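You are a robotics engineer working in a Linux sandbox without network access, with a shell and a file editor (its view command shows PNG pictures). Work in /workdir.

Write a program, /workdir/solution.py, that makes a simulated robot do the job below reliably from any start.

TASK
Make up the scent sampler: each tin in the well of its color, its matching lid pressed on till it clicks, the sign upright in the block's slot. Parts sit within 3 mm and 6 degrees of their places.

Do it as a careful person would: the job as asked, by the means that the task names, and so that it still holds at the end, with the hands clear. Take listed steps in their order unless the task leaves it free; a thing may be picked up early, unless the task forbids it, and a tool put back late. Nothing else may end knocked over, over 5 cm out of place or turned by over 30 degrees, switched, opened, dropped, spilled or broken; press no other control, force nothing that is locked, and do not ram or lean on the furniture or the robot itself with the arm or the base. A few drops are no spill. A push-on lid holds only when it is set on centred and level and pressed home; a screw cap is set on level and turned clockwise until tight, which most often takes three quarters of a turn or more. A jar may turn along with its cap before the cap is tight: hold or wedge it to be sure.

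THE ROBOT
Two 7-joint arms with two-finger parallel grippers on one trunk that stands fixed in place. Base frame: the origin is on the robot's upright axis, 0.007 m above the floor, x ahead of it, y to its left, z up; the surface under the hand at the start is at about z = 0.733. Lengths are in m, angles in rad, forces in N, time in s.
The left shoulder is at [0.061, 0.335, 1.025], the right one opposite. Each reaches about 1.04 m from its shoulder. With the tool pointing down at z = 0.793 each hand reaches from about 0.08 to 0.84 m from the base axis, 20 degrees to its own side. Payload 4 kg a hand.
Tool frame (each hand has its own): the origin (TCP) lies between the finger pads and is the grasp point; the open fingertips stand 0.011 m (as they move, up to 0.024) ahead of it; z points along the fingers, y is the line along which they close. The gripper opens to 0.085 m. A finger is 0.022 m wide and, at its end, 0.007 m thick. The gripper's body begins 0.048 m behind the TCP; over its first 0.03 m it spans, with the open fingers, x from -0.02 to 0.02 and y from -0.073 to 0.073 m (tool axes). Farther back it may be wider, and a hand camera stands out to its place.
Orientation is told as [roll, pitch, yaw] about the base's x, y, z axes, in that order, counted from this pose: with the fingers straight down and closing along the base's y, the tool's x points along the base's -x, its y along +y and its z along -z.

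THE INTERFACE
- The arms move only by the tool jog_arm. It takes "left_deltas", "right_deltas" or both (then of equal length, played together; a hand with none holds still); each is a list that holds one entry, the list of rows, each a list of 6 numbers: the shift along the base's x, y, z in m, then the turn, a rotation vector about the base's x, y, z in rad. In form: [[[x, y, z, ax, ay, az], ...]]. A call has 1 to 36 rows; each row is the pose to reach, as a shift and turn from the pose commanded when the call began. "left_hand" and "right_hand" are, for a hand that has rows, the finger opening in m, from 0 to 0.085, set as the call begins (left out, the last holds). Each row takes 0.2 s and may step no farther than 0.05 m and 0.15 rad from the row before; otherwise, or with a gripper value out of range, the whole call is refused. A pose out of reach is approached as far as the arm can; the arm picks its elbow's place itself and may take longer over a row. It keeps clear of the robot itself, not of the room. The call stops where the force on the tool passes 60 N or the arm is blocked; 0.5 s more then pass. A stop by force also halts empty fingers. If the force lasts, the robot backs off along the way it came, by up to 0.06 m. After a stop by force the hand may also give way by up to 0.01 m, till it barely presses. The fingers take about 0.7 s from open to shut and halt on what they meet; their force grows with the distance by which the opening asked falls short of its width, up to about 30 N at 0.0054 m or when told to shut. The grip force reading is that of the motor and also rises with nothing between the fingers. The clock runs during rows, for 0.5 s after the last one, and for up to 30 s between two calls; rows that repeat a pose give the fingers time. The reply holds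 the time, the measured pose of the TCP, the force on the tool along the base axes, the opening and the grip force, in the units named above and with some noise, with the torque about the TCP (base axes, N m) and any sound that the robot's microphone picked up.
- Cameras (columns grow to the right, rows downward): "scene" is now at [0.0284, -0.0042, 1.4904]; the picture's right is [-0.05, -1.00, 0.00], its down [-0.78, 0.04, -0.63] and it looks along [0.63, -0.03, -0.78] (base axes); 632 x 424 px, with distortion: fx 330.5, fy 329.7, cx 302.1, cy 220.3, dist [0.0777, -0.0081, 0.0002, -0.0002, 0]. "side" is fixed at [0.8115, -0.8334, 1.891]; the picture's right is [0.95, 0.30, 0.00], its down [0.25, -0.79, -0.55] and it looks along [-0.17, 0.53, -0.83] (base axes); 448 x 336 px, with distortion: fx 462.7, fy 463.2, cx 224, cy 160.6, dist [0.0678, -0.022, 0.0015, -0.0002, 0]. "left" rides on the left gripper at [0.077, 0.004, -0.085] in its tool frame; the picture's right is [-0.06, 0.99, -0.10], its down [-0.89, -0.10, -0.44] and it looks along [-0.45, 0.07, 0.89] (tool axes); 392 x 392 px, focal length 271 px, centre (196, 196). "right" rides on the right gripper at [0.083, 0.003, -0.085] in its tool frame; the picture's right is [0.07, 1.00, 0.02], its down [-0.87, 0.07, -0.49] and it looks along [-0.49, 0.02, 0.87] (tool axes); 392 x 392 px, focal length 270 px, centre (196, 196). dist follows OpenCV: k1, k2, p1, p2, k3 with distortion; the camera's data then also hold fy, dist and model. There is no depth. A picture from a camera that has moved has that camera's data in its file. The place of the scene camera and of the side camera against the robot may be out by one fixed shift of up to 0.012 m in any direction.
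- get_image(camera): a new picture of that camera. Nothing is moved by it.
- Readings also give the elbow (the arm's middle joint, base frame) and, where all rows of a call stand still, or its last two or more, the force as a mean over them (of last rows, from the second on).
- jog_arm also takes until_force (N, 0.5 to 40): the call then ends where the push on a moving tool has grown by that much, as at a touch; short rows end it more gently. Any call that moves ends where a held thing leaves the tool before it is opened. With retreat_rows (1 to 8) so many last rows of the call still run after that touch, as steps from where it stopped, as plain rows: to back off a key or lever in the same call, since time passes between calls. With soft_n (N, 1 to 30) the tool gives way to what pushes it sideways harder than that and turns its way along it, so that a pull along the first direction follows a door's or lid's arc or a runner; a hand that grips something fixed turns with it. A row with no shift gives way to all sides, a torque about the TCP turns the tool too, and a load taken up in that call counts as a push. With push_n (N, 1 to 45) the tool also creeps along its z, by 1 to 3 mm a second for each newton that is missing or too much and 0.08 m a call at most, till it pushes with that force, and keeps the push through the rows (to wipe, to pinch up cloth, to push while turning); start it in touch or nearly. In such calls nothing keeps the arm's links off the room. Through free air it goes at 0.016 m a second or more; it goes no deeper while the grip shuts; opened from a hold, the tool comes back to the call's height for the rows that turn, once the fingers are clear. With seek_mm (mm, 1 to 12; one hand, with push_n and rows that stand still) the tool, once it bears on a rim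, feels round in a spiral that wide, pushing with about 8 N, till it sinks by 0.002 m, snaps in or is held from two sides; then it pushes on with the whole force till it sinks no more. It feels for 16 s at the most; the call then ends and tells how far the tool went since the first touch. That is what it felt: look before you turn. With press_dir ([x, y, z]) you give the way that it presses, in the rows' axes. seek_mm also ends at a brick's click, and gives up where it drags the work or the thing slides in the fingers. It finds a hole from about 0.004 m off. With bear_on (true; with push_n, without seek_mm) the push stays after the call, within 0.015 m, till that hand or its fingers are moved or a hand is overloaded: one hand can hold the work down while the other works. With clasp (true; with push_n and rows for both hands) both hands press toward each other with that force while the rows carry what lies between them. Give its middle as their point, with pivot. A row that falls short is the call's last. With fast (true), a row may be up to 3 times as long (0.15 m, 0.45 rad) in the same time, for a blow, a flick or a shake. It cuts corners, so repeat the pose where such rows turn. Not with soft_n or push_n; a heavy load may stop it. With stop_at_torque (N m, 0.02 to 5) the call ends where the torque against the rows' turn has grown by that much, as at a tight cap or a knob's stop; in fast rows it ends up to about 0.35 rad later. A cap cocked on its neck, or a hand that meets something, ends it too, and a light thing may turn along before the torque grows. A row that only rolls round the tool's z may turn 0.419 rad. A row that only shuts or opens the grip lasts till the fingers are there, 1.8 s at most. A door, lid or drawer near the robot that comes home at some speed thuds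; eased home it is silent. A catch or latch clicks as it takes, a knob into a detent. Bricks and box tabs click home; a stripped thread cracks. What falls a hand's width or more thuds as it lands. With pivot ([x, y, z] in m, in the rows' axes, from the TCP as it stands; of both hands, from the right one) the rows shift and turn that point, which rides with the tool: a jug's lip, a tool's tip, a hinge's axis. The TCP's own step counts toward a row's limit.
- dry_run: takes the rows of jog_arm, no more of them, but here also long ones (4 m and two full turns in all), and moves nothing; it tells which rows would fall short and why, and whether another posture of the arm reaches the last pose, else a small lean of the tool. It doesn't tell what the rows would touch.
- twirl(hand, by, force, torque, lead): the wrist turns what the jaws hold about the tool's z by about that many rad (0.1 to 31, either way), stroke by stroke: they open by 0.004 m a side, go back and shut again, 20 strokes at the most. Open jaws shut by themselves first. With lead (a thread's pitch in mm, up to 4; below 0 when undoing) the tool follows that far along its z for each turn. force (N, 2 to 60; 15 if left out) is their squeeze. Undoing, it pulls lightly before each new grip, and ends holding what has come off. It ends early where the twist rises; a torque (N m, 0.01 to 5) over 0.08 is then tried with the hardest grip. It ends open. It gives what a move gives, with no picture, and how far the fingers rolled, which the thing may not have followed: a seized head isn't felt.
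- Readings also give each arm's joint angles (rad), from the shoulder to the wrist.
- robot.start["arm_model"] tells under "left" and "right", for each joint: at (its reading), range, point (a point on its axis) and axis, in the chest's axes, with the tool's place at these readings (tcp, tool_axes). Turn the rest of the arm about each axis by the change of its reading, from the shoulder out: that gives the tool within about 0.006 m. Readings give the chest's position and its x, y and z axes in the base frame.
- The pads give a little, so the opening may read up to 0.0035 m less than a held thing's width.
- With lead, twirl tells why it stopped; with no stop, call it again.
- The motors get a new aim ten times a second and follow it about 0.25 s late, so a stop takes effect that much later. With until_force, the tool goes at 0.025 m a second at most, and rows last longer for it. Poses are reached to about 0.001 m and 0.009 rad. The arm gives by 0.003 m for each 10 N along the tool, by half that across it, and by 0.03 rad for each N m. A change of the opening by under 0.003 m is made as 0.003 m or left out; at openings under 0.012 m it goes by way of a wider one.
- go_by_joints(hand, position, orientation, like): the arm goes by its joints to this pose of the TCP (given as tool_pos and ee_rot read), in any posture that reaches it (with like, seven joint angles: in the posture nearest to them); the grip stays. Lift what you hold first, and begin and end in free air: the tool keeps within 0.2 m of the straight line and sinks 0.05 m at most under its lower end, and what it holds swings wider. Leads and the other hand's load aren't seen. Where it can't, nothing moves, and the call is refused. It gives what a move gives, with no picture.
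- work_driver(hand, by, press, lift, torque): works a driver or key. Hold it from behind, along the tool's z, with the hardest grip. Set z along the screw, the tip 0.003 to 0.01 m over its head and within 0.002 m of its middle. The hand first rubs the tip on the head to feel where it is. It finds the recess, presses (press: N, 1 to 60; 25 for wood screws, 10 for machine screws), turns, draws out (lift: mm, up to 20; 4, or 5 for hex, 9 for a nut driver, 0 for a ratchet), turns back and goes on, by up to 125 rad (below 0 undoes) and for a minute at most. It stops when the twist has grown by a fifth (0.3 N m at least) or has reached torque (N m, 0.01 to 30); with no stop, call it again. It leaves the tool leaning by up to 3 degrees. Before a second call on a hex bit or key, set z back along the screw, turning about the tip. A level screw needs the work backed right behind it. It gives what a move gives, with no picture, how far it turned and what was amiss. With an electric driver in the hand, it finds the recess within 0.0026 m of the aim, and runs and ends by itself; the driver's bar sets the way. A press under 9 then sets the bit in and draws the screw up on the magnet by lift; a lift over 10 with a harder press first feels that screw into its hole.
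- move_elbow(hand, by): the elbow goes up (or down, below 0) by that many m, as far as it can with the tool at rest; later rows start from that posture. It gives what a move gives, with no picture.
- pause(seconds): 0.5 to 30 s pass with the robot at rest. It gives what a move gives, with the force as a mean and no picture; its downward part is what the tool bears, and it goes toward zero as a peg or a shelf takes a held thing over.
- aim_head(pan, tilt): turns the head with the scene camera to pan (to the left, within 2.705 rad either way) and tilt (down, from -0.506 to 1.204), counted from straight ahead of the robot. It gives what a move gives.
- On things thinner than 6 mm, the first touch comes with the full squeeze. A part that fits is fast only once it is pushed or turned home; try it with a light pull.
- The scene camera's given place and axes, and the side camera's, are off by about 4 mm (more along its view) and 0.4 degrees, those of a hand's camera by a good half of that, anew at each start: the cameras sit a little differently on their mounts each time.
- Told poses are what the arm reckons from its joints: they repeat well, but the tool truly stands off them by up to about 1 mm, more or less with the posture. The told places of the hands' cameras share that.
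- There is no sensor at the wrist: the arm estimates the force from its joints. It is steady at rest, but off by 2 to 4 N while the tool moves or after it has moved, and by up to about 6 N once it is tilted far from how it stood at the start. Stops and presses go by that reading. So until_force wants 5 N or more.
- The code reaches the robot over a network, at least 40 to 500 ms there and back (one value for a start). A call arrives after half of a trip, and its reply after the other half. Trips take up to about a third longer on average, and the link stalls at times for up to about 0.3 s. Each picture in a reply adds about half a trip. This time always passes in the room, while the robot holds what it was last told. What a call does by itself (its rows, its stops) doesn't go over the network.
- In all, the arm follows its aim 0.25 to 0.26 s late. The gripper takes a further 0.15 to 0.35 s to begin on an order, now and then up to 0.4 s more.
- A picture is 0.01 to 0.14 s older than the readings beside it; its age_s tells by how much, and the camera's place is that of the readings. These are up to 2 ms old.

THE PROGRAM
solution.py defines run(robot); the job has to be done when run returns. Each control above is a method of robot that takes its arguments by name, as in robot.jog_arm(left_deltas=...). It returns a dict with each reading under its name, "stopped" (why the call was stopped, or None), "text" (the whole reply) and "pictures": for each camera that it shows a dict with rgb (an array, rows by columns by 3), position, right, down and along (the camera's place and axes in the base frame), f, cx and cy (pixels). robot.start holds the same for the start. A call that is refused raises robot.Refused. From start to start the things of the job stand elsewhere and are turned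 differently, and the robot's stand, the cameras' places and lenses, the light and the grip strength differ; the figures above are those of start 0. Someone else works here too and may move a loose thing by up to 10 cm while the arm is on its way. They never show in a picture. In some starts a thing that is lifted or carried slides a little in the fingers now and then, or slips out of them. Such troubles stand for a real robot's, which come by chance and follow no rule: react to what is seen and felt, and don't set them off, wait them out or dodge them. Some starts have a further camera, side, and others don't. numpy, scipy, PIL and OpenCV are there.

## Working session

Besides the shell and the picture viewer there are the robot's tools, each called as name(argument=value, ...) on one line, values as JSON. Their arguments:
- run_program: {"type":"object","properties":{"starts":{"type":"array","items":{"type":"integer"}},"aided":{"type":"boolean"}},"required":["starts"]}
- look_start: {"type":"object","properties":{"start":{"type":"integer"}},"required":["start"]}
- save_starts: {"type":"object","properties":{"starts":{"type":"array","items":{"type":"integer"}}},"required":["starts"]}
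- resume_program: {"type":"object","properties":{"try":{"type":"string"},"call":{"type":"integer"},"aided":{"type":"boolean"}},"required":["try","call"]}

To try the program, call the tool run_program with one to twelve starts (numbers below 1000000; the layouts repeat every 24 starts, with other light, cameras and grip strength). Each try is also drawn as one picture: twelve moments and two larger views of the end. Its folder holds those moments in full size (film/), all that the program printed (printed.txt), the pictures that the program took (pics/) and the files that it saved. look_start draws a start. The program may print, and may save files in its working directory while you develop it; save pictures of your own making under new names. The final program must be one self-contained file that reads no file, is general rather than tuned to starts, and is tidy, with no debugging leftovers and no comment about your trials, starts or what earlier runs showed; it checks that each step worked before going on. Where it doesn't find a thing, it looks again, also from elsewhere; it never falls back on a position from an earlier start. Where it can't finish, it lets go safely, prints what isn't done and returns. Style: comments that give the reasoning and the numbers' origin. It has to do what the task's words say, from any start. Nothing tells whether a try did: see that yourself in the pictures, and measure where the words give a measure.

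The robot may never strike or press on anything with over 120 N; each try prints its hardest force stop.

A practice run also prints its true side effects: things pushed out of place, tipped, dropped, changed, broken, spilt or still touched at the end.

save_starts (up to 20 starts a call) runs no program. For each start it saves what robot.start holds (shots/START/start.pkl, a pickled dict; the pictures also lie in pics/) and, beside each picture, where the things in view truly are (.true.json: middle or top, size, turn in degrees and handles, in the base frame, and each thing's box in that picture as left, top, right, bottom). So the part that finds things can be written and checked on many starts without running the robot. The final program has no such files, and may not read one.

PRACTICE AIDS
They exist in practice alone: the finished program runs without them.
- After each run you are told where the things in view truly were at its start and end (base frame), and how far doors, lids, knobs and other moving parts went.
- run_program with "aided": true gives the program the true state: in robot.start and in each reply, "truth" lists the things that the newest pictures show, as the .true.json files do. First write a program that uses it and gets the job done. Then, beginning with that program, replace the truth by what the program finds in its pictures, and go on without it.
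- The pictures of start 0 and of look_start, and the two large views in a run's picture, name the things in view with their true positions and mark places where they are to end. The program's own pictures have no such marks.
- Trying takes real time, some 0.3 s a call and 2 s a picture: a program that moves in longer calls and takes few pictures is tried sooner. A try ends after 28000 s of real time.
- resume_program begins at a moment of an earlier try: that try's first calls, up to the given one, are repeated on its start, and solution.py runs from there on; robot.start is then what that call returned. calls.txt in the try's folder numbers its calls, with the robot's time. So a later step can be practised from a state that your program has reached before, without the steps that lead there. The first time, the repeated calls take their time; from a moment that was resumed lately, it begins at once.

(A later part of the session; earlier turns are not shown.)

View /workdir/tmp/all.png

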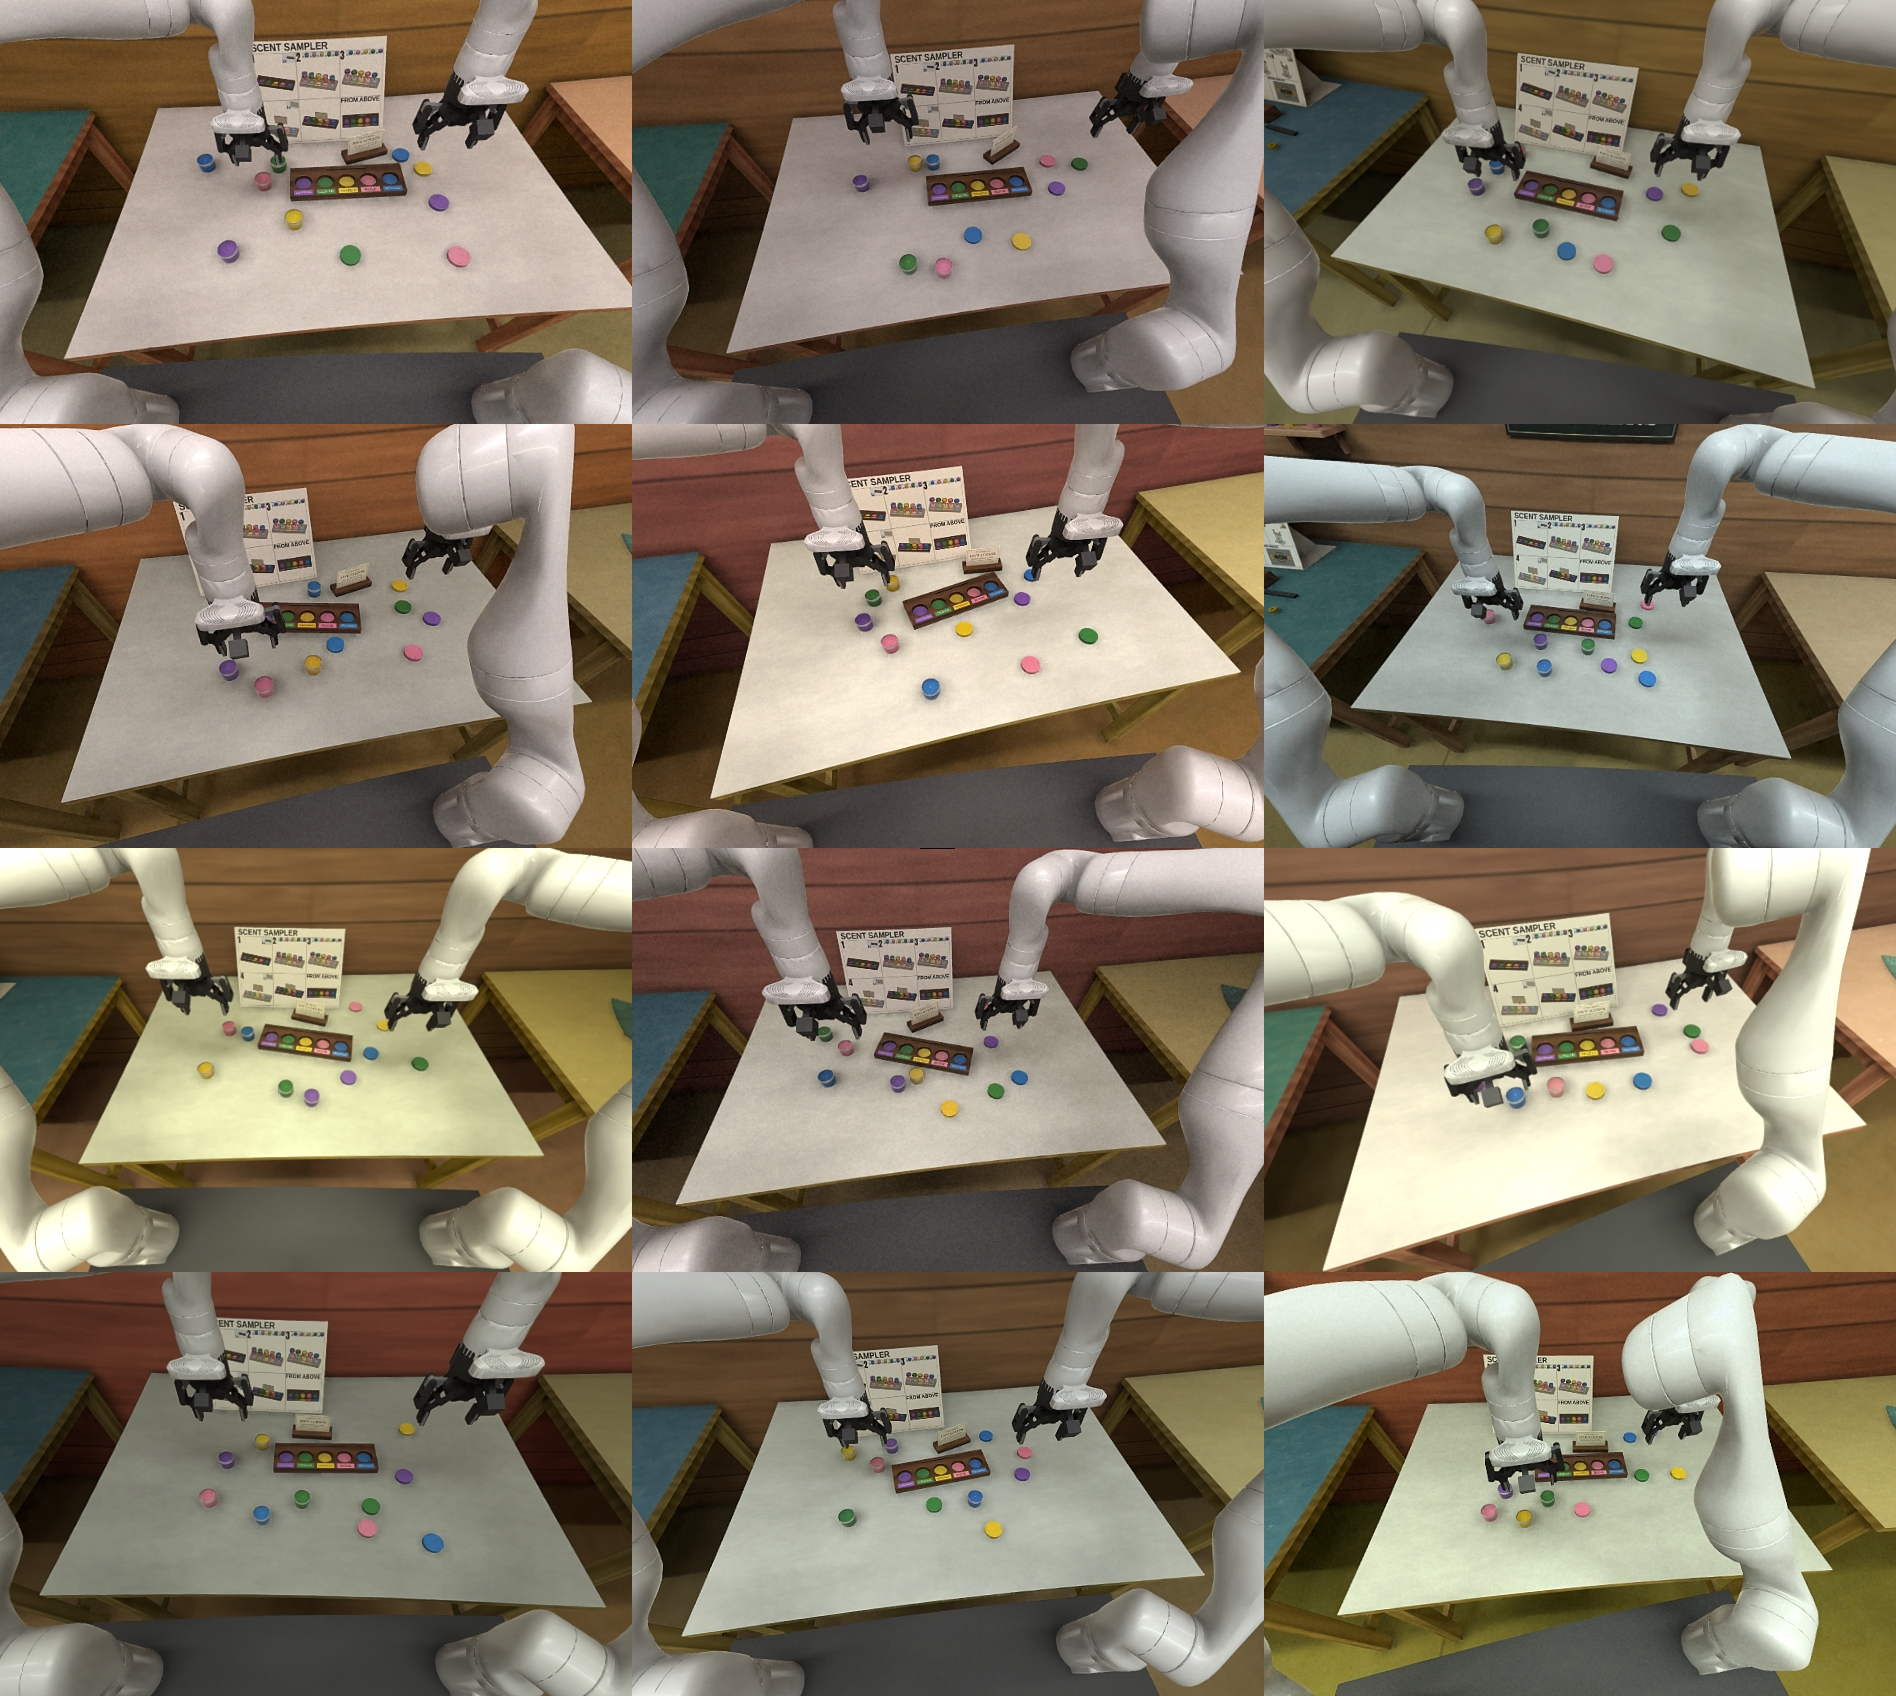

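```bash
cd /workdir; python3 -c "
from PIL import Image
import json,glob,pickle
for i in range(24):
    T={}
    for f in glob.glob(f'shots/{i}/pics/*.true.json'):
        for t in json.load(open(f))['things']: T[t['name']]=t
    d=pickle.load(open(f'shots/{i}/start.pkl','rb'))
    print(i,d['left_tool_pos'],d['left_ee_rot'],d['right_tool_pos'],d['right_ee_rot'],d['left_joint angles'],d['right_joint angles'],d['chest position'],d['head pan, tilt'], d['pictures']['scene']['f'],d['pictures']['left']['f'],d['pictures']['right']['f'])
    for n,t in T.items():
        if 'tin' not in n and 'sampler' not in n: print('   ',{k:v for k,v in t.items() if k!='box'})
a=Image.open('shots/13/pics/000_scene.png').crop((280,110,440,220)).resize((800,550),Image.LANCZOS)
b=Image.open('shots/13/pics/000_side.png').resize((733,550),Image.LANCZOS)
W=Image.new('RGB',(1533,550));W.paste(a,(0,0));W.paste(b,(800,0));W.save('tmp/z.png')
"
```

```text
0 [0.5373, 0.081, 0.9959] [0.0, 0.0, 0.0] [0.5012, -0.3537, 1.0235] [0.0, 0.0, 0.0] [0.23, 0.634, -0.475, 1.199, 0.279, 1.372, 2.463] [0.674, 0.506, 1.152, 1.543, -0.466, 1.398, -2.627] [-0.0002, 0.0001, 1.0248] [-0.051, 0.888] 330.5 271.1 270.2
1 [0.4378, 0.1414, 1.0667] [0.0, 0.0, 0.002] [0.4986, -0.2173, 1.0082] [0.0, -0.002, 0.0] [-0.014, 0.342, -0.675, 1.456, 0.213, 1.419, 2.475] [-0.407, 0.616, -1.126, 1.491, 0.56, 1.386, 2.391] [0.0001, 0.0001, 1.0247] [-0.024, 0.981] 260.9 275.6 274.7
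    {'name': 'sign rest', 'centre': [0.739, -0.138, 0.751], 'size': [0.145, 0.05, 0.02], 'yaw': -105.0, 'tilt': 0, 'foot_top_z': [0.741, 0.761]}
2 [0.5285, 0.1255, 1.0182] [0.0, 0.0, 0.0] [0.513, -0.3186, 0.9826] [0.0, 0.0, 0.0] [0.066, 0.581, -0.621, 1.26, 0.33, 1.401, 2.478] [-0.593, 0.6, -1.018, 1.545, 0.524, 1.293, 2.649] [0.0, 0.0, 1.0249] [-0.122, 0.993] 294.5 267.0 274.8
    {'name': 'sign rest', 'centre': [0.71, -0.129, 0.744], 'size': [0.153, 0.053, 0.021], 'yaw': -105.0, 'tilt': 0, 'foot_top_z': [0.733, 0.754]}
3 [0.5068, 0.1967, 1.0433] [0.0, 0.0, 0.0] [0.4733, -0.2668, 1.0875] [0.0, 0.0, 0.0] [-0.225, 0.517, -0.859, 1.363, 0.387, 1.435, 2.522] [-0.595, 0.492, -1.22, 1.403, 0.461, 1.557, 2.553] [-0.0001, 0.0, 1.0247] [-0.058, 0.894] 276.7 307.5 257.1
4 [0.5134, 0.1796, 0.989] [-0.002, -0.002, 0.002] [0.4885, -0.2382, 1.034] [0.0, -0.002, 0.0] [-0.117, 0.545, -0.71, 1.452, 0.36, 1.276, 2.515] [-0.471, 0.548, -1.124, 1.48, 0.496, 1.422, 2.475] [0.0, -0.0002, 1.0247] [-0.058, 0.955] 281.1 273.8 310.4
    {'name': 'sign rest', 'centre': [0.764, -0.175, 0.754], 'size': [0.146, 0.051, 0.02], 'yaw': -101.0, 'tilt': 0, 'foot_top_z': [0.744, 0.764]}
5 [0.4845, 0.2458, 1.0134] [0.0, 0.0, 0.0] [0.4307, -0.16, 1.0631] [0.002, 0.002, 0.002] [-0.412, 0.478, -0.927, 1.546, 0.391, 1.314, 2.581] [-0.08, 0.311, -0.693, 1.51, 0.199, 1.395, 2.519] [0.0001, -0.0001, 1.0249] [0.094, 0.932] 296.7 315.8 288.4
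6 [0.3761, 0.0083, 1.0267] [0.002, 0.0, 0.002] [0.4809, -0.4616, 1.0247] [-0.001, -0.002, 0.002] [0.721, 0.365, -0.103, 1.473, 0.04, 1.309, 2.313] [0.302, 0.419, 0.902, 1.541, -0.333, 1.34, -2.506] [0.0, 0.0, 1.0248] [-0.065, 0.941] 306.9 253.7 268.7
7 [0.4463, 0.1123, 1.0687] [0.0, 0.0, 0.0] [0.4158, -0.1956, 1.0821] [0.002, -0.002, 0.0] [0.127, 0.375, -0.572, 1.382, 0.201, 1.44, 2.447] [-0.443, 0.326, -1.094, 1.534, 0.29, 1.456, 2.478] [-0.0001, -0.0001, 1.0248] [-0.138, 0.892] 229.1 293.7 252.4
8 [0.4339, 0.1523, 1.0918] [0.0, 0.0, 0.0] [0.4886, -0.2379, 1.0485] [0.0, 0.0, 0.0] [0.089, 0.281, -0.482, 1.415, 0.129, 1.477, 2.574] [-0.351, 0.442, -0.864, 1.447, 0.335, 1.407, 2.623] [-0.0001, 0.0001, 1.025] [0.042, 0.899] 231.4 267.4 297.7
    {'name': 'sign rest', 'centre': [0.787, -0.144, 0.754], 'size': [0.151, 0.052, 0.021], 'yaw': -98.0, 'tilt': 0, 'foot_top_z': [0.744, 0.764]}
9 [0.4454, 0.113, 1.0975] [0.0, 0.002, 0.0] [0.5051, -0.2012, 1.0472] [0.0, -0.002, -0.002] [0.178, 0.353, -0.499, 1.306, 0.166, 1.525, 2.482] [-0.304, 0.557, -1.009, 1.361, 0.466, 1.471, 2.459] [0.0002, 0.0, 1.0249] [-0.133, 0.897] 320.1 293.2 299.1
    {'name': 'sign rest', 'centre': [0.792, -0.158, 0.756], 'size': [0.152, 0.053, 0.021], 'yaw': -96.0, 'tilt': 0, 'foot_top_z': [0.746, 0.767]}
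10 [0.4909, 0.3563, 1.0512] [0.0, -0.002, 0.0] [0.5199, -0.1581, 1.011] [-0.003, 0.0, 0.002] [0.614, 0.4, 1.004, 1.51, -0.339, 1.415, -2.737] [-0.059, 0.56, -0.717, 1.351, 0.368, 1.365, 2.487] [0.0001, 0.0, 1.0248] [0.023, 0.894] 282.0 298.5 269.0
    {'name': 'sign rest', 'centre': [0.782, 0.032, 0.759], 'size': [0.152, 0.053, 0.021], 'yaw': -95.0, 'tilt': 0, 'foot_top_z': [0.749, 0.77]}
11 [0.376, 0.0067, 0.9961] [0.0, 0.0, -0.002] [0.4168, -0.4363, 1.0958] [-0.001, -0.002, 0.0] [0.75, 0.386, -0.061, 1.541, 0.024, 1.215, 2.327] [0.597, 0.208, 1.112, 1.571, -0.187, 1.477, -2.62] [0.0002, -0.0001, 1.0247] [-0.286, 0.925] 290.0 267.5 276.7
12 [0.5246, 0.1426, 0.9807] [0.0, 0.0, 0.0] [0.4817, -0.252, 1.0578] [0.0, -0.001, 0.0] [-0.003, 0.595, -0.665, 1.382, 0.368, 1.288, 2.463] [-0.564, 0.576, -1.278, 1.45, 0.55, 1.515, 2.445] [0.0002, 0.0002, 1.0247] [-0.023, 0.939] 304.8 313.0 273.9
    {'name': 'sign rest', 'centre': [0.78, -0.154, 0.744], 'size': [0.148, 0.051, 0.021], 'yaw': -73.0, 'tilt': 0, 'foot_top_z': [0.734, 0.754]}
13 [0.5381, 0.075, 1.0513] [0.0, 0.0, -0.002] [0.5422, -0.4858, 1.0023] [0.0, 0.0, -0.002] [0.244, 0.623, -0.508, 1.04, 0.288, 1.541, 2.464] [0.202, 0.614, 0.925, 1.353, -0.485, 1.407, -2.435] [-0.0, -0.0001, 1.0247] [-0.133, 0.965] 276.6 295.5 301.5
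    {'name': 'sign rest', 'centre': [0.765, -0.287, 0.755], 'size': [0.143, 0.05, 0.02], 'yaw': -57.0, 'tilt': 0, 'foot_top_z': [0.746, 0.765]}
14 [0.4793, 0.2563, 1.0129] [0.0, 0.001, 0.0] [0.516, -0.169, 1.036] [0.0, 0.0, 0.0] [-0.29, 0.384, -0.654, 1.576, 0.243, 1.262, 2.738] [-0.101, 0.536, -0.754, 1.318, 0.36, 1.426, 2.508] [0.0, -0.0001, 1.025] [0.134, 0.92] 274.9 307.2 301.3
    {'name': 'sign rest', 'centre': [0.824, -0.029, 0.747], 'size': [0.153, 0.053, 0.021], 'yaw': -105.0, 'tilt': 0, 'foot_top_z': [0.737, 0.758]}
15 [0.374, 0.042, 1.0438] [0.0, 0.0, 0.002] [0.5281, -0.4012, 1.0249] [0.0, 0.0, 0.0] [0.555, 0.305, -0.255, 1.511, 0.079, 1.333, 2.325] [0.503, 0.581, 1.131, 1.429, -0.524, 1.456, -2.52] [-0.0, 0.0, 1.025] [-0.197, 0.897] 287.7 260.8 304.3
    {'name': 'sign rest', 'centre': [0.795, -0.304, 0.76], 'size': [0.147, 0.051, 0.02], 'yaw': -78.0, 'tilt': 0, 'foot_top_z': [0.75, 0.77]}
16 [0.5181, 0.1625, 1.011] [0.0, 0.0, 0.0] [0.4784, -0.2574, 1.0314] [0.0, 0.0, 0.0] [-0.058, 0.545, -0.688, 1.365, 0.344, 1.353, 2.51] [-0.419, 0.419, -0.867, 1.534, 0.325, 1.339, 2.662] [-0.0001, 0.0001, 1.0247] [-0.105, 0.934] 294.7 267.6 282.5
17 [0.4884, 0.2406, 0.9975] [-0.002, -0.002, 0.004] [0.5003, -0.2141, 1.0544] [0.002, -0.002, 0.0] [-0.36, 0.482, -0.855, 1.569, 0.375, 1.262, 2.585] [-0.361, 0.546, -1.058, 1.374, 0.473, 1.485, 2.471] [-0.0001, 0.0, 1.0248] [0.037, 0.892] 238.3 310.0 260.1
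    {'name': 'sign rest', 'centre': [0.782, -0.061, 0.753], 'size': [0.153, 0.053, 0.021], 'yaw': -101.0, 'tilt': 0, 'foot_top_z': [0.742, 0.763]}
18 [0.493, 0.2286, 1.0622] [0.0, 0.0, -0.002] [0.469, -0.275, 1.0325] [0.0, -0.002, -0.002] [-0.482, 0.637, -1.318, 1.382, 0.613, 1.576, 2.368] [-0.688, 0.661, -1.443, 1.564, 0.658, 1.497, 2.361] [0.0002, -0.0001, 1.0248] [-0.003, 0.925] 252.2 311.7 294.2
19 [0.4235, 0.1792, 1.0759] [0.0, 0.0, 0.0] [0.4998, -0.2143, 1.0046] [0.002, -0.002, -0.002] [-0.127, 0.264, -0.681, 1.52, 0.166, 1.419, 2.581] [-0.398, 0.625, -1.126, 1.492, 0.567, 1.381, 2.381] [0.0001, 0.0001, 1.0249] [-0.072, 0.918] 260.4 312.8 264.9
    {'name': 'sign rest', 'centre': [0.805, -0.021, 0.74], 'size': [0.145, 0.05, 0.02], 'yaw': -64.0, 'tilt': 0, 'foot_top_z': [0.73, 0.75]}
20 [0.3752, 0.0323, 1.0136] [-0.002, -0.002, 0.0] [0.4956, -0.4641, 0.9984] [0.002, 0.0, 0.0] [0.45, 0.361, -0.428, 1.557, 0.155, 1.255, 2.239] [0.25, 0.469, 0.843, 1.546, -0.361, 1.29, -2.501] [-0.0, 0.0, 1.0248] [-0.344, 0.881] 293.2 262.3 276.1
    {'name': 'sign rest', 'centre': [0.748, -0.28, 0.754], 'size': [0.152, 0.053, 0.021], 'yaw': -97.0, 'tilt': 0, 'foot_top_z': [0.743, 0.764]}
21 [0.5185, 0.1648, 1.038] [-0.004, 0.0, 0.003] [0.4584, -0.2928, 1.0738] [0.002, 0.0, -0.003] [-0.065, 0.527, -0.7, 1.304, 0.332, 1.424, 2.524] [-0.75, 0.536, -1.382, 1.496, 0.524, 1.539, 2.517] [0.0, -0.0001, 1.0249] [-0.016, 0.965] 292.3 297.3 266.8
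    {'name': 'sign rest', 'centre': [0.746, -0.056, 0.754], 'size': [0.136, 0.047, 0.019], 'yaw': -96.0, 'tilt': 0, 'foot_top_z': [0.745, 0.764]}
22 [0.5271, 0.1311, 0.9942] [0.0, 0.0, 0.0] [0.4578, -0.2927, 1.0338] [0.0, 0.002, -0.002] [0.052, 0.588, -0.613, 1.326, 0.335, 1.33, 2.478] [-0.764, 0.667, -1.503, 1.599, 0.667, 1.508, 2.37] [0.0001, -0.0001, 1.025] [-0.112, 0.944] 263.7 306.7 275.2
    {'name': 'sign rest', 'centre': [0.732, -0.124, 0.755], 'size': [0.137, 0.048, 0.019], 'yaw': -71.0, 'tilt': 0, 'foot_top_z': [0.746, 0.765]}
    {'name': 'leaflet', 'centre': [0.904, 0.099, 0.872], 'size': [0.4, 0.183, 0.253], 'yaw': -87.0, 'tilt': 0, 'foot_top_z': [0.746, 0.998]}
23 [0.3763, 0.0061, 1.053] [0.0, 0.0, 0.0] [0.5061, -0.37, 0.9916] [0.0, -0.002, -0.001] [0.81, 0.347, 0.023, 1.408, -0.009, 1.386, 2.354] [0.682, 0.637, 1.311, 1.597, -0.623, 1.396, -2.449] [0.0, -0.0, 1.0246] [-0.201, 0.897] 263.8 316.4 253.8
    {'name': 'sign rest', 'centre': [0.754, -0.232, 0.74], 'size': [0.14, 0.049, 0.019], 'yaw': -101.0, 'tilt': 0, 'foot_top_z': [0.731, 0.75]}
```

View /workdir/tmp/z.png

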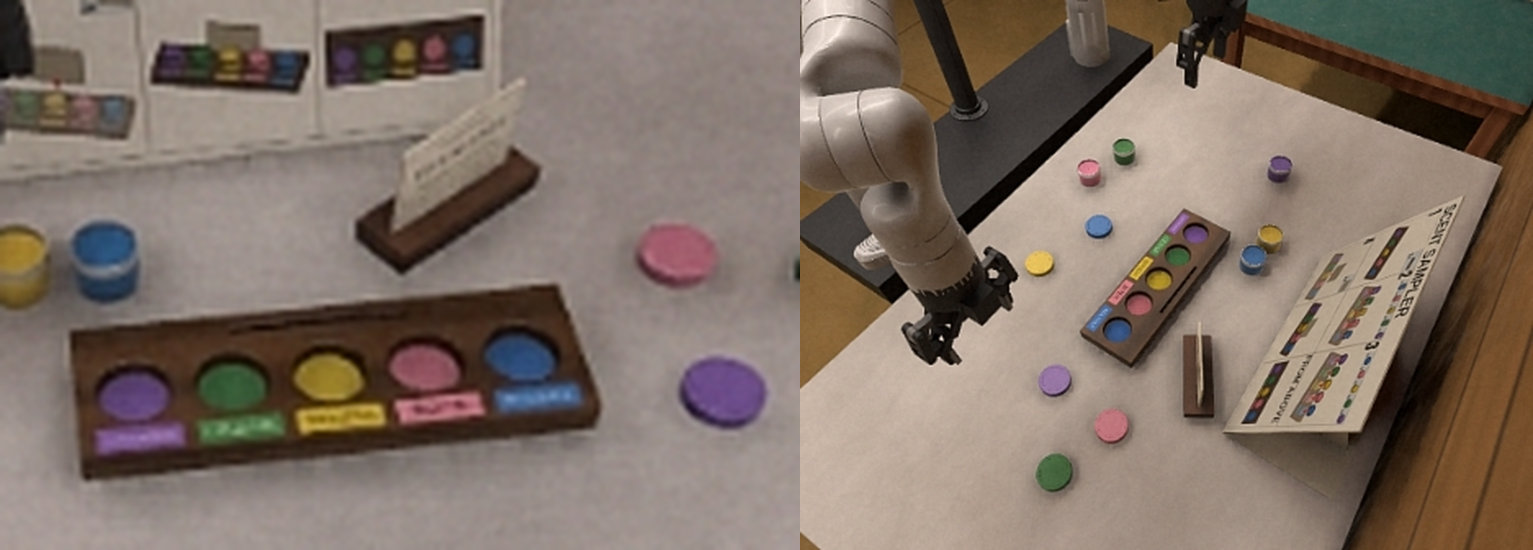

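```bash
cd /workdir; cat > base.py <<'EOF'
import numpy as np, pickle, cv2, time
from scipy.spatial.transform import Rotation as Rot
R0=np.diag([-1.,1.,-1.])
def Rz(a): return Rot.from_rotvec([0,0,a]).as_matrix()
class Bot:
    def __init__(s,robot):
        s.r=robot; s.last=robot.start; s.log=[]; s.T={}
        s.note(robot.start)
    def note(s,rep):
        if 'left_tool_pos' in rep: s.last=rep
        tr=rep.get('truth')
        if tr:
            if isinstance(tr,dict): tr=tr.get('things',tr)
            for t in tr: s.T[t['name']]=t
        return rep
    def pos(s,h): return np.array(s.last[h+'_tool_pos'])
    def rot(s,h): return Rot.from_euler('xyz',s.last[h+'_ee_rot']).as_matrix()
    def show(s,h,tag=''):
        l=s.last
        extra=[x for x in l['text'].split('\n') if not x.startswith(('left_','right_','t:','chest','head'))]
        print(tag,l['t'],l[h+'_tool_pos'],l[h+'_ee_rot'],'F',l[h+'_ft_force'],'w',l[h+'_width'],l[h+'_finger_force'],l['stopped'],extra)
    def move(s,h,p=None,yaw=None,grip=None,step=0.04,R=None,hold=0,**kw):
        p0=s.pos(h); d=np.zeros(3) if p is None else np.array(p)-p0
        if yaw is not None: R=Rz(yaw)
        rv=np.zeros(3) if R is None else Rot.from_matrix(R@s.rot(h).T).as_rotvec()
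        n=int(max(1,np.ceil(np.linalg.norm(d)/step),np.ceil(np.linalg.norm(rv)/0.14)))
        n=min(n,36-hold)
        rows=[list(np.r_[d,rv]*(i+1)/n) for i in range(n)]
        rows+= [rows[-1]]*hold
        a={h+'_deltas':[[[float(v) for v in r] for r in rows]]}
        if grip is not None: a[h+'_hand']=float(grip)
        rep=s.note(s.r.jog_arm(**a,**kw)); s.show(h,'mv'); return rep
    def pic(s,cam,tag=''):
        rep=s.note(s.r.get_image(camera=cam))
        s.log.append(dict(tag=tag,cam=cam,pic=rep['pictures'][cam],state={k:v for k,v in s.last.items() if k not in('pictures',)},T=dict(s.T)))
        return rep
    def save(s): pickle.dump(s.log,open('log.pkl','wb'))
EOF
cat base.py > solution.py; cat >> solution.py <<'EOF'
def run(robot):
    b=Bot(robot)
    print(robot.start['truth'])
    print([x for x in dir(robot) if not x.startswith('_')])
    B=b.T['sampler block']; c=np.array(B['centre']); zt=B['foot_top_z'][0]
    b.move('left',[0.4,0.45,1.0])
    rep=b.pic('scene'); print(rep['text'],rep.keys())
    h='right'
    b.move(h,[c[0],c[1],zt+0.22],0); rep=b.pic(h)
    b.move(h,[c[0],c[1],zt+0.12],0); b.pic(h)
    b.move(h,[c[0]+0.02,c[1],zt+0.07],0); b.pic(h)
    b.move(h,[c[0]+0.06,c[1],zt+0.07],0); b.pic(h)
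    S=np.array(b.T['sampler sign']['centre'])
    b.move(h,[c[0]+0.06,c[1],zt+0.16],0)
    b.move(h,[S[0]-0.03,S[1],zt+0.16],0); b.pic(h)
    b.move(h,[S[0],S[1],zt+0.13],0); b.pic(h)
    L=np.array(b.T['purple tin lid']['centre'])
    b.move(h,[L[0],L[1],zt+0.13],0); b.pic(h)
    b.move(h,[L[0],L[1],zt+0.06],0); b.pic(h)
    # finger tip heights against the opening
    b.move(h,[L[0]-0.08,L[1],zt+0.06],0)
    for w in (0.085,0.07,0.055,0.03,0.0):
        b.move(h,[L[0]-0.08,L[1],zt+0.032],0,grip=w,hold=4)
        b.move(h,[L[0]-0.08,L[1],zt+0.0],0,step=0.001,until_force=6)
        b.note(robot.pause(seconds=0.5)); b.show(h,'pause')
        b.move(h,[L[0]-0.08,L[1],zt+0.032],0)
    b.move(h,[0.4,-0.45,1.0],0,grip=0.085)
    h='left'
    Tn=np.array(b.T['purple tin candle']['centre'])
    b.move(h,[Tn[0],Tn[1],zt+0.14],0); b.pic(h)
    b.move(h,[Tn[0],Tn[1],zt+0.08],0); b.pic(h)
    b.move(h,[Tn[0],Tn[1],zt+0.04],0); b.pic(h)
    b.move(h,grip=0.0); b.pic(h)
    b.move(h,[Tn[0],Tn[1],zt+0.10],0); b.pic(h)
    b.save()
EOF
```

```text
(no output)
```

run_program(starts=[0], aided=true)

```text
start 0: the program ran to its end; ended at 81 s after 51 calls; force stops 0; side effects: sampler purple is still touched; picture: runs/003_start0/film.png
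truly, at the start (base frame, m): sampler block middle [0.669, -0.144, 0.746], turned -89.0 degrees; purple tin candle middle [0.533, -0.023, 0.751], turned -149.0 degrees; green tin candle middle [0.688, 0.147, 0.751], turned -38.0 degrees; yellow tin candle middle [0.507, 0.134, 0.751], turned -55.0 degrees; pink tin candle middle [0.659, 0.303, 0.751], turned 25.0 degrees; blue tin candle middle [0.759, 0.087, 0.751], turned 55.0 degrees; sampler sign middle [0.834, -0.186, 0.782], turned 82.0 degrees; purple tin lid middle [0.464, -0.294, 0.739], turned 80.0 degrees; green tin lid middle [0.684, -0.434, 0.739], turned -75.0 degrees; yellow tin lid middle [0.621, -0.396, 0.739], turned 136.0 degrees; pink tin lid middle [0.623, -0.474, 0.739], turned 165.0 degrees; blue tin lid middle [0.779, -0.382, 0.739], turned 73.0 degrees
truly, at the end (base frame, m): sampler block middle [0.669, -0.144, 0.746], turned -89.0 degrees; purple tin candle middle [0.532, -0.023, 0.812], turned -148.0 degrees; green tin candle middle [0.688, 0.147, 0.751], turned -38.0 degrees; yellow tin candle middle [0.507, 0.134, 0.751], turned -55.0 degrees; pink tin candle middle [0.659, 0.303, 0.751], turned 25.0 degrees; blue tin candle middle [0.759, 0.087, 0.751], turned 55.0 degrees; sampler sign middle [0.834, -0.186, 0.782], turned 82.0 degrees; purple tin lid middle [0.464, -0.294, 0.739], turned 80.0 degrees; green tin lid middle [0.684, -0.434, 0.739], turned -75.0 degrees; yellow tin lid middle [0.621, -0.396, 0.739], turned 136.0 degrees; pink tin lid middle [0.623, -0.474, 0.739], turned 165.0 degrees; blue tin lid middle [0.779, -0.382, 0.739], turned 73.0 degrees; sign rest middle [0.834, -0.186, 0.743], turned -98.0 degrees; leaflet middle [0.99, -0.045, 0.867], turned -88.0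 degrees
w 0.0304 0.1 stopped in row 10 (right hand): the force on the tool changed by as much as was asked; the commanded pose now lies on the row's line, as far along as the tool got ["right joints allow a turn about the tool's z of: [1.222, -6.283]", "stopped in row 10 (right hand): the force on the tool changed by as much as was asked; the commanded pose now lies on the row's line, as far along as the tool got"]
pause 55.7 [0.3845, -0.2938, 0.7565] [0.0, 0.005, 0.005] F [-0.7, 0.1, 0.7] w 0.0304 0.1 None []
mv 56.8 [0.3838, -0.294, 0.765] [0.0, -0.003, -0.003] F [0.0, 0.2, 0.2] w 0.0304 0.2 None ["right joints allow a turn about the tool's z of: [1.222, -6.283]"]
mv 58.6 [0.384, -0.2939, 0.7648] [0.0, -0.003, -0.003] F [0.0, 0.2, 0.3] w 0.0 22.2 None ["right joints allow a turn about the tool's z of: [1.222, -6.283]"]
mv 61.4 [0.3841, -0.2946, 0.7566] [0.0, -0.001, -0.003] F [-0.3, 0.7, 1.4] w 0.0 22.4 stopped in row 10 (right hand): the force on the tool changed by as much as was asked; the commanded pose now lies on the row's line, as far along as the tool got ["right joints allow a turn about the tool's z of: [1.222, -6.283]", "stopped in row 10 (right hand): the force on the tool changed by as much as was asked; the commanded pose now lies on the row's line, as far along as the tool got"]
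pause 62.8 [0.3842, -0.2944, 0.7566] [0.0, -0.003, -0.003] F [-0.2, 0.7, 1.3] w 0.0 22.3 None []
mv 63.9 [0.3836, -0.2941, 0.7645] [0.0, 0.005, 0.007] F [0.0, 1.3, -0.6] w 0.0 22.7 None ["right joints allow a turn about the tool's z of: [1.222, -6.283]"]
mv 67.1 [0.4003, -0.4491, 1.0001] [-0.003, 0.002, 0.0] F [0.4, 2.2, 0.6] w 0.0853 0.1 None ["right joints allow a turn about the tool's z of: [1.571, -5.76]"]
mv 71.2 [0.5327, -0.0227, 0.8729] [0.0, 0.0, 0.0] F [0.6, 0.1, 0.6] w 0.0853 0.0 None ["left joints allow a turn about the tool's z of: [1.047, -6.109]"]
mv 73.0 [0.533, -0.023, 0.8139] [0.002, 0.0, -0.002] F [0.8, -1.1, 1.2] w 0.0853 0.0 None ["left joints allow a turn about the tool's z of: [1.222, -6.109]"]
mv 74.7 [0.5335, -0.023, 0.772] [0.0, 0.0, 0.0] F [0.0, -1.2, 0.1] w 0.0853 0.1 None ["left joints allow a turn about the tool's z of: [1.222, -6.109]"]
mv 78.3 [0.5337, -0.0233, 0.7724] [0.0, 0.0, 0.0] F [0.5, -0.1, 1.0] w 0.0489 29.0 None ["left joints allow a turn about the tool's z of: [1.222, -6.109]"]
mv 80.2 [0.5321, -0.023, 0.8329] [0.0, 0.0, 0.0] F [1.4, -0.6, -1.2] w 0.0489 29.7 None ["left joints allow a turn about the tool's z of: [1.222, -6.109]"]
```

```bash
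cd /workdir; ls runs/003_start0 runs/003_start0/pics; cut -c1-200 runs/003_start0/printed.txt | sed 's/\["right joints.*//' | head -58; python3 -c "
import pickle,numpy as np
from PIL import Image
L=pickle.load(open('runs/003_start0/log.pkl','rb'))
ims=[l['pic']['rgb'] for l in L if l['cam']!='scene']
W=Image.new('RGB',(392*5,392*3))
for i,m in enumerate(ims): W.paste(Image.fromarray(m),(392*(i%5),392*(i//5)))
W.save('tmp/z.png')"
```

```text
runs/003_start0:
calls.txt
film
film.png
log.pkl
pics
printed.txt
solution.py

runs/003_start0/pics:
000_left.json
000_left.png
000_right.json
000_right.png
000_scene.json
000_scene.png
000_side.json
000_side.png
002_scene.json
002_scene.png
004_right.json
004_right.png
006_right.json
006_right.png
009_right.json
009_right.png
011_right.json
011_right.png
015_right.json
015_right.png
017_right.json
017_right.png
019_right.json
019_right.png
022_right.json
022_right.png
052_left.json
052_left.png
055_left.json
055_left.png
057_left.json
057_left.png
060_left.json
060_left.png
062_left.json
062_left.png
[{'name': 'sampler block', 'centre': [0.669, -0.144, 0.746], 'size': [0.346, 0.113, 0.026], 'yaw': -89.0, 'tilt': 0, 'foot_top_z': [0.733, 0.759]}, {'name': 'purple tin candle', 'centre': [0.533, -0.0
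['Refused', 'start']
mv 3.0 [0.3999, 0.4505, 1.0009] [-0.002, -0.002, -0.002] F [-0.1, -1.1, 1.2] w 0.0853 0.1 None ["left joints allow a turn about the tool's z of: [0.873, -6.283]"]
taken dict_keys(['stopped', 'text', 'taken', 'truth', 'pictures'])
mv 5.8 [0.6692, -0.1443, 0.9531] [-0.002, 0.002, -0.002] F [-0.6, -1.1, 0.4] w 0.0853 0.1 None 
mv 7.6 [0.6689, -0.1439, 0.8536] [0.002, 0.0, 0.0] F [-0.1, -0.6, 0.1] w 0.0853 0.2 None 
mv 9.3 [0.6893, -0.1435, 0.8031] [0.0, 0.002, 0.0] F [-1.8, 0.6, 0.1] w 0.0853 0.1 None 
mv 11.3 [0.7284, -0.1442, 0.802] [-0.002, -0.004, 0.0] F [-1.3, -0.3, 0.3] w 0.0853 0.1 None 
mv 13.6 [0.7277, -0.144, 0.8467] [-0.002, -0.007, 0.009] F [-0.2, 0.7, -0.1] w 0.0853 0.1 None ['right hand out of reach, approached as far as the arm can: row 2 (row 2: joint 7 at its end (1 is at th
mv 14.6 [0.7298, -0.1448, 0.8482] [-0.002, -0.007, 0.011] F [-0.6, 0.6, 1.6] w 0.0853 0.0 None ['right hand out of reach, approached as far as the arm can: row 1 (row 1: joint 7 at its end (1 is at th
mv 16.1 [0.7311, -0.1462, 0.8477] [-0.002, -0.007, 0.011] F [-0.2, 0.1, 0.2] w 0.0853 0.0 None ['right hand out of reach, approached as far as the arm can: row 1 (row 1: joint 7 at its end (1 is at th
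mv 19.1 [0.4639, -0.2936, 0.8628] [0.007, -0.011, 0.002] F [-1.8, 0.7, 0.9] w 0.0853 0.1 None 
mv 20.7 [0.464, -0.2949, 0.7931] [-0.004, 0.012, -0.005] F [0.1, -1.9, 0.8] w 0.0853 0.0 None 
mv 22.8 [0.3841, -0.2929, 0.7938] [0.003, -0.007, -0.002] F [-0.7, 0.1, 1.0] w 0.0853 0.1 None 
mv 24.6 [0.3837, -0.2948, 0.7642] [0.002, 0.005, 0.003] F [-0.2, 1.0, -0.7] w 0.0853 0.1 None 
mv 30.3 [0.3842, -0.2946, 0.7436] [0.0, 0.004, 0.003] F [-0.8, -0.2, 1.4] w 0.0853 0.6 stopped in row 25 (right hand): the force on the tool changed by as much as was asked; the commanded pose now lie
pause 31.6 [0.3843, -0.2945, 0.7437] [0.0, 0.004, 0.003] F [-0.8, -0.2, 1.3] w 0.0853 0.2 None []
mv 32.6 [0.3839, -0.2937, 0.7652] [0.0, -0.007, -0.005] F [-0.9, -0.1, -0.3] w 0.0853 0.2 None 
mv 34.4 [0.3843, -0.2937, 0.7643] [0.0, 0.003, 0.004] F [-1.1, 0.2, 0.1] w 0.0704 0.0 None 
mv 39.0 [0.384, -0.2945, 0.7491] [0.0, 0.003, 0.002] F [-1.1, -0.6, 1.5] w 0.0704 0.2 stopped in row 19 (right hand): the force on the tool changed by as much as was asked; the commanded pose now lies
pause 40.4 [0.384, -0.2944, 0.7491] [0.0, 0.003, 0.004] F [-1.0, -0.4, 1.6] w 0.0704 0.1 None []
mv 41.4 [0.3835, -0.2935, 0.7649] [0.0, -0.005, -0.007] F [-1.1, 0.8, -0.6] w 0.0704 0.0 None 
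mv 43.2 [0.3849, -0.2947, 0.7647] [0.0, 0.003, 0.004] F [-0.3, 0.6, -0.2] w 0.0552 0.0 None 
mv 47.2 [0.384, -0.2946, 0.7528] [0.0, 0.003, 0.004] F [-0.1, -0.2, 0.7] w 0.0552 0.0 stopped in row 16 (right hand): the force on the tool changed by as much as was asked; the commanded pose now lies
pause 48.5 [0.3841, -0.2945, 0.7527] [0.0, 0.003, 0.004] F [-0.1, 0.0, 0.6] w 0.0552 0.2 None []
mv 49.6 [0.3839, -0.2937, 0.7653] [0.0, -0.005, -0.005] F [-0.6, 1.2, 0.9] w 0.0552 0.1 None 
mv 51.5 [0.3838, -0.2942, 0.7642] [0.0, 0.005, 0.005] F [-1.7, 0.4, 0.1] w 0.0304 0.0 None 
mv 54.4 [0.3844, -0.2938, 0.7564] [0.0, 0.005, 0.005] F [-1.0, 0.0, 1.0] w 0.0304 0.1 stopped in row 10 (right hand): the force on the tool changed by as much as was asked; the commanded pose now lies
pause 55.7 [0.3845, -0.2938, 0.7565] [0.0, 0.005, 0.005] F [-0.7, 0.1, 0.7] w 0.0304 0.1 None []
mv 56.8 [0.3838, -0.294, 0.765] [0.0, -0.003, -0.003] F [0.0, 0.2, 0.2] w 0.0304 0.2 None 
mv 58.6 [0.384, -0.2939, 0.7648] [0.0, -0.003, -0.003] F [0.0, 0.2, 0.3] w 0.0 22.2 None 
mv 61.4 [0.3841, -0.2946, 0.7566] [0.0, -0.001, -0.003] F [-0.3, 0.7, 1.4] w 0.0 22.4 stopped in row 10 (right hand): the force on the tool changed by as much as was asked; the commanded pose now lies
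pause 62.8 [0.3842, -0.2944, 0.7566] [0.0, -0.003, -0.003] F [-0.2, 0.7, 1.3] w 0.0 22.3 None []
mv 63.9 [0.3836, -0.2941, 0.7645] [0.0, 0.005, 0.007] F [0.0, 1.3, -0.6] w 0.0 22.7 None 
mv 67.1 [0.4003, -0.4491, 1.0001] [-0.003, 0.002, 0.0] F [0.4, 2.2, 0.6] w 0.0853 0.1 None 
mv 71.2 [0.5327, -0.0227, 0.8729] [0.0, 0.0, 0.0] F [0.6, 0.1, 0.6] w 0.0853 0.0 None ["left joints allow a turn about the tool's z of: [1.047, -6.109]"]
mv 73.0 [0.533, -0.023, 0.8139] [0.002, 0.0, -0.002] F [0.8, -1.1, 1.2] w 0.0853 0.0 None ["left joints allow a turn about the tool's z of: [1.222, -6.109]"]
mv 74.7 [0.5335, -0.023, 0.772] [0.0, 0.0, 0.0] F [0.0, -1.2, 0.1] w 0.0853 0.1 None ["left joints allow a turn about the tool's z of: [1.222, -6.109]"]
mv 78.3 [0.5337, -0.0233, 0.7724] [0.0, 0.0, 0.0] F [0.5, -0.1, 1.0] w 0.0489 29.0 None ["left joints allow a turn about the tool's z of: [1.222, -6.109]"]
mv 80.2 [0.5321, -0.023, 0.8329] [0.0, 0.0, 0.0] F [1.4, -0.6, -1.2] w 0.0489 29.7 None ["left joints allow a turn about the tool's z of: [1.222, -6.109]"]
```

View /workdir/tmp/z.png

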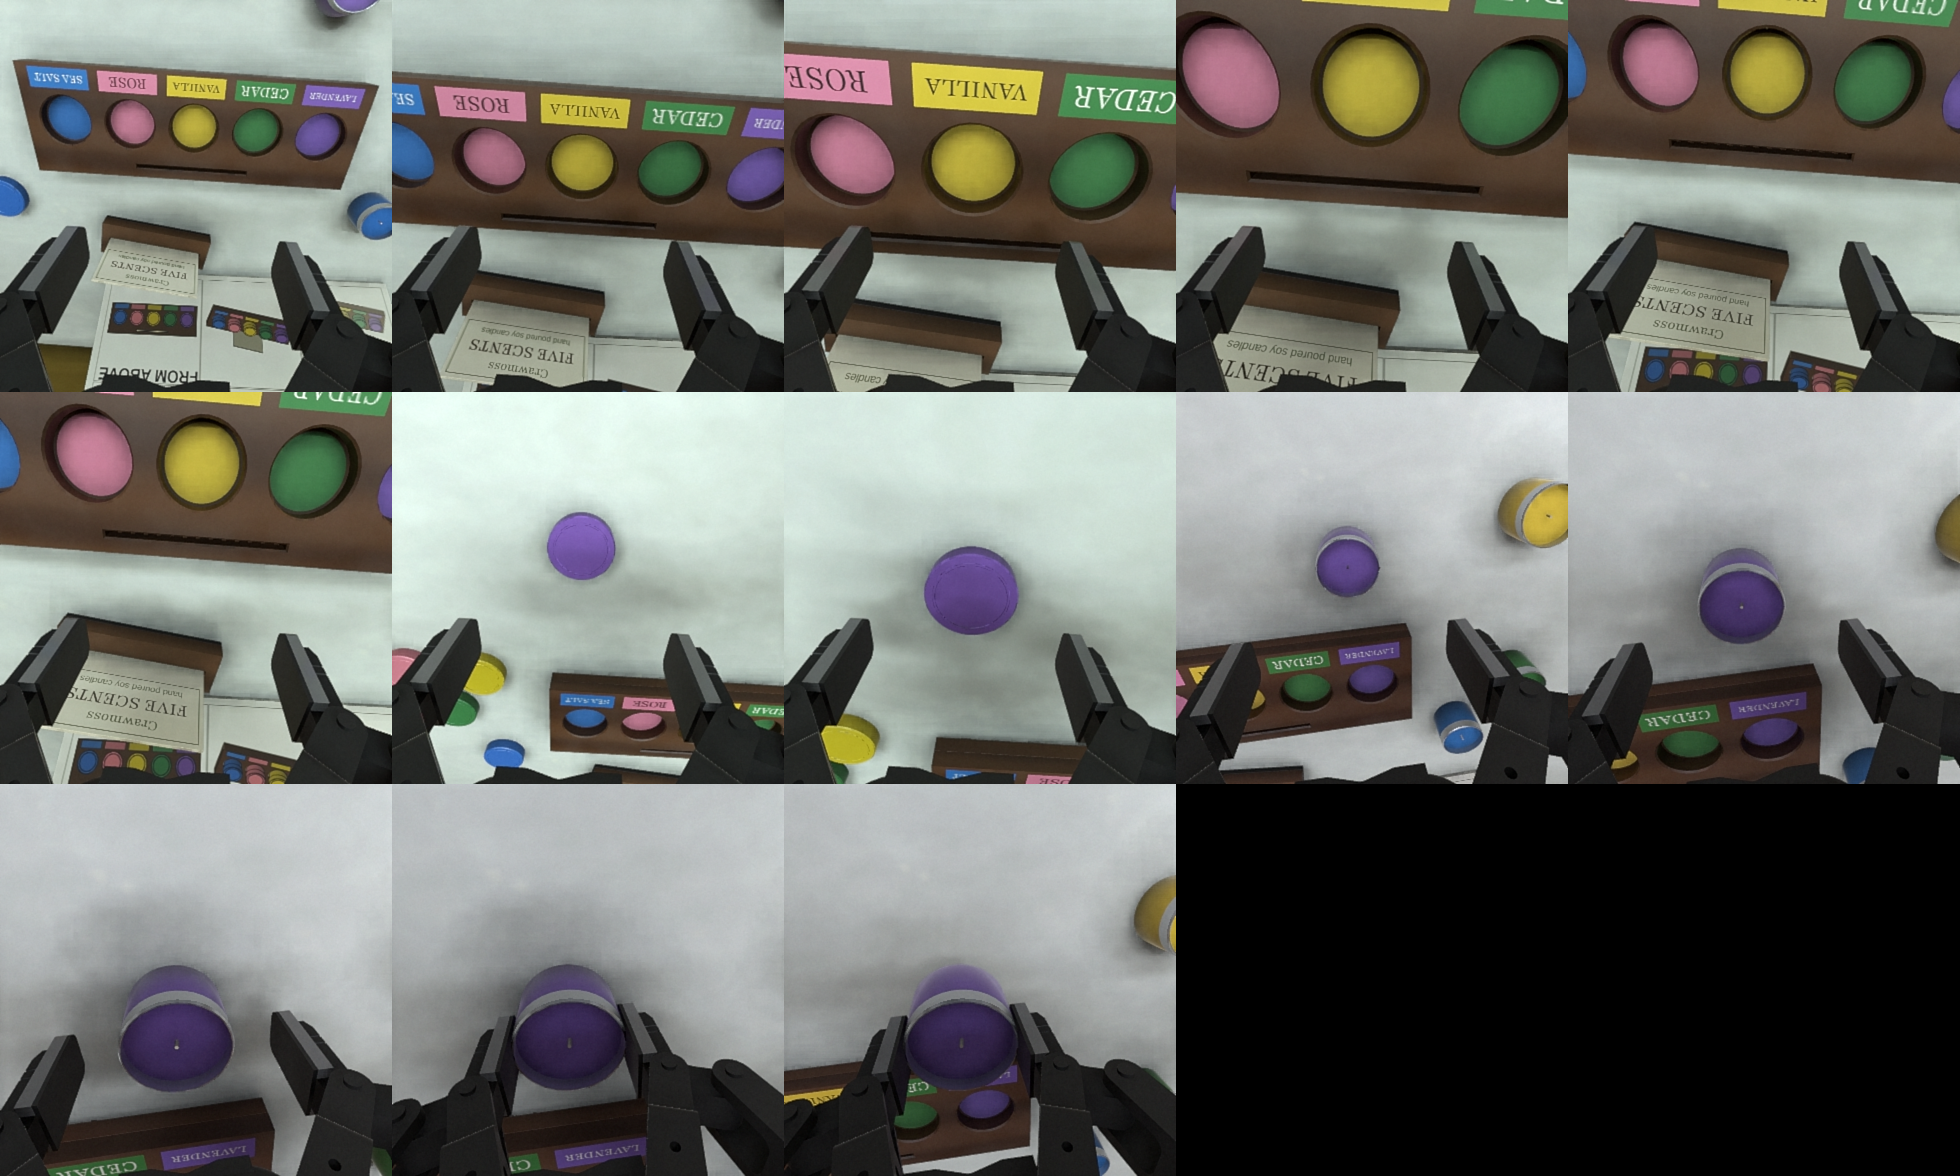

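```bash
cd /workdir; grep -m1 "out of reach" runs/003_start0/printed.txt | cut -c100-700; cat > rect.py <<'EOF'
import pickle,numpy as np,cv2
def proj(c,P):
    d=P-c['position']; x=d@c['right']/(d@c['along']); y=d@c['down']/(d@c['along'])
    if 'dist' in c:
        k1,k2,p1,p2,k3=c['dist']; r=x*x+y*y; g=1+k1*r+k2*r*r+k3*r**3
        x,y=x*g+2*p1*x*y+p2*(r+2*x*x),y*g+p1*(r+2*y*y)+2*p2*x*y
    return np.stack([c['cx']+c['f']*x,c['cy']+c.get('fy',c['f'])*y],-1)
if __name__=='__main__':
    L=pickle.load(open('runs/003_start0/log.pkl','rb'))
    a=np.radians(-89); u=np.array([np.cos(a),np.sin(a),0]); v=np.array([-np.sin(a),np.cos(a),0]); c=np.array([0.669,-0.144,0.759])
    U,V=np.meshgrid(np.arange(-0.19,0.19,0.00025),np.arange(0.065,-0.065,-0.00025))
    out=[]
    for i in (1,5):
        p=L[i]['pic']; q=proj(p,c+U[...,None]*u+V[...,None]*v).astype(np.float32)-0.5
        im=cv2.remap(p['rgb'],q[...,0],q[...,1],cv2.INTER_CUBIC); im=(255*(im/255.)**0.6).astype(np.uint8)
        im[20::40,::40]=(255,0,0); im[260,::4]=(255,255,255); im[::4,760]=255
        out.append(im)
    cv2.imwrite('tmp/z.png',np.vstack(out)[...,::-1])
EOF
python3 rect.py
```

```text
ght hand out of reach, approached as far as the arm can: row 2 (row 2: joint 7 at its end (1 is at the shoulder); short by 0.017 m and 0.0 rad)', "right joints allow a turn about the tool's z of: [0.0, -6.109]"]
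```

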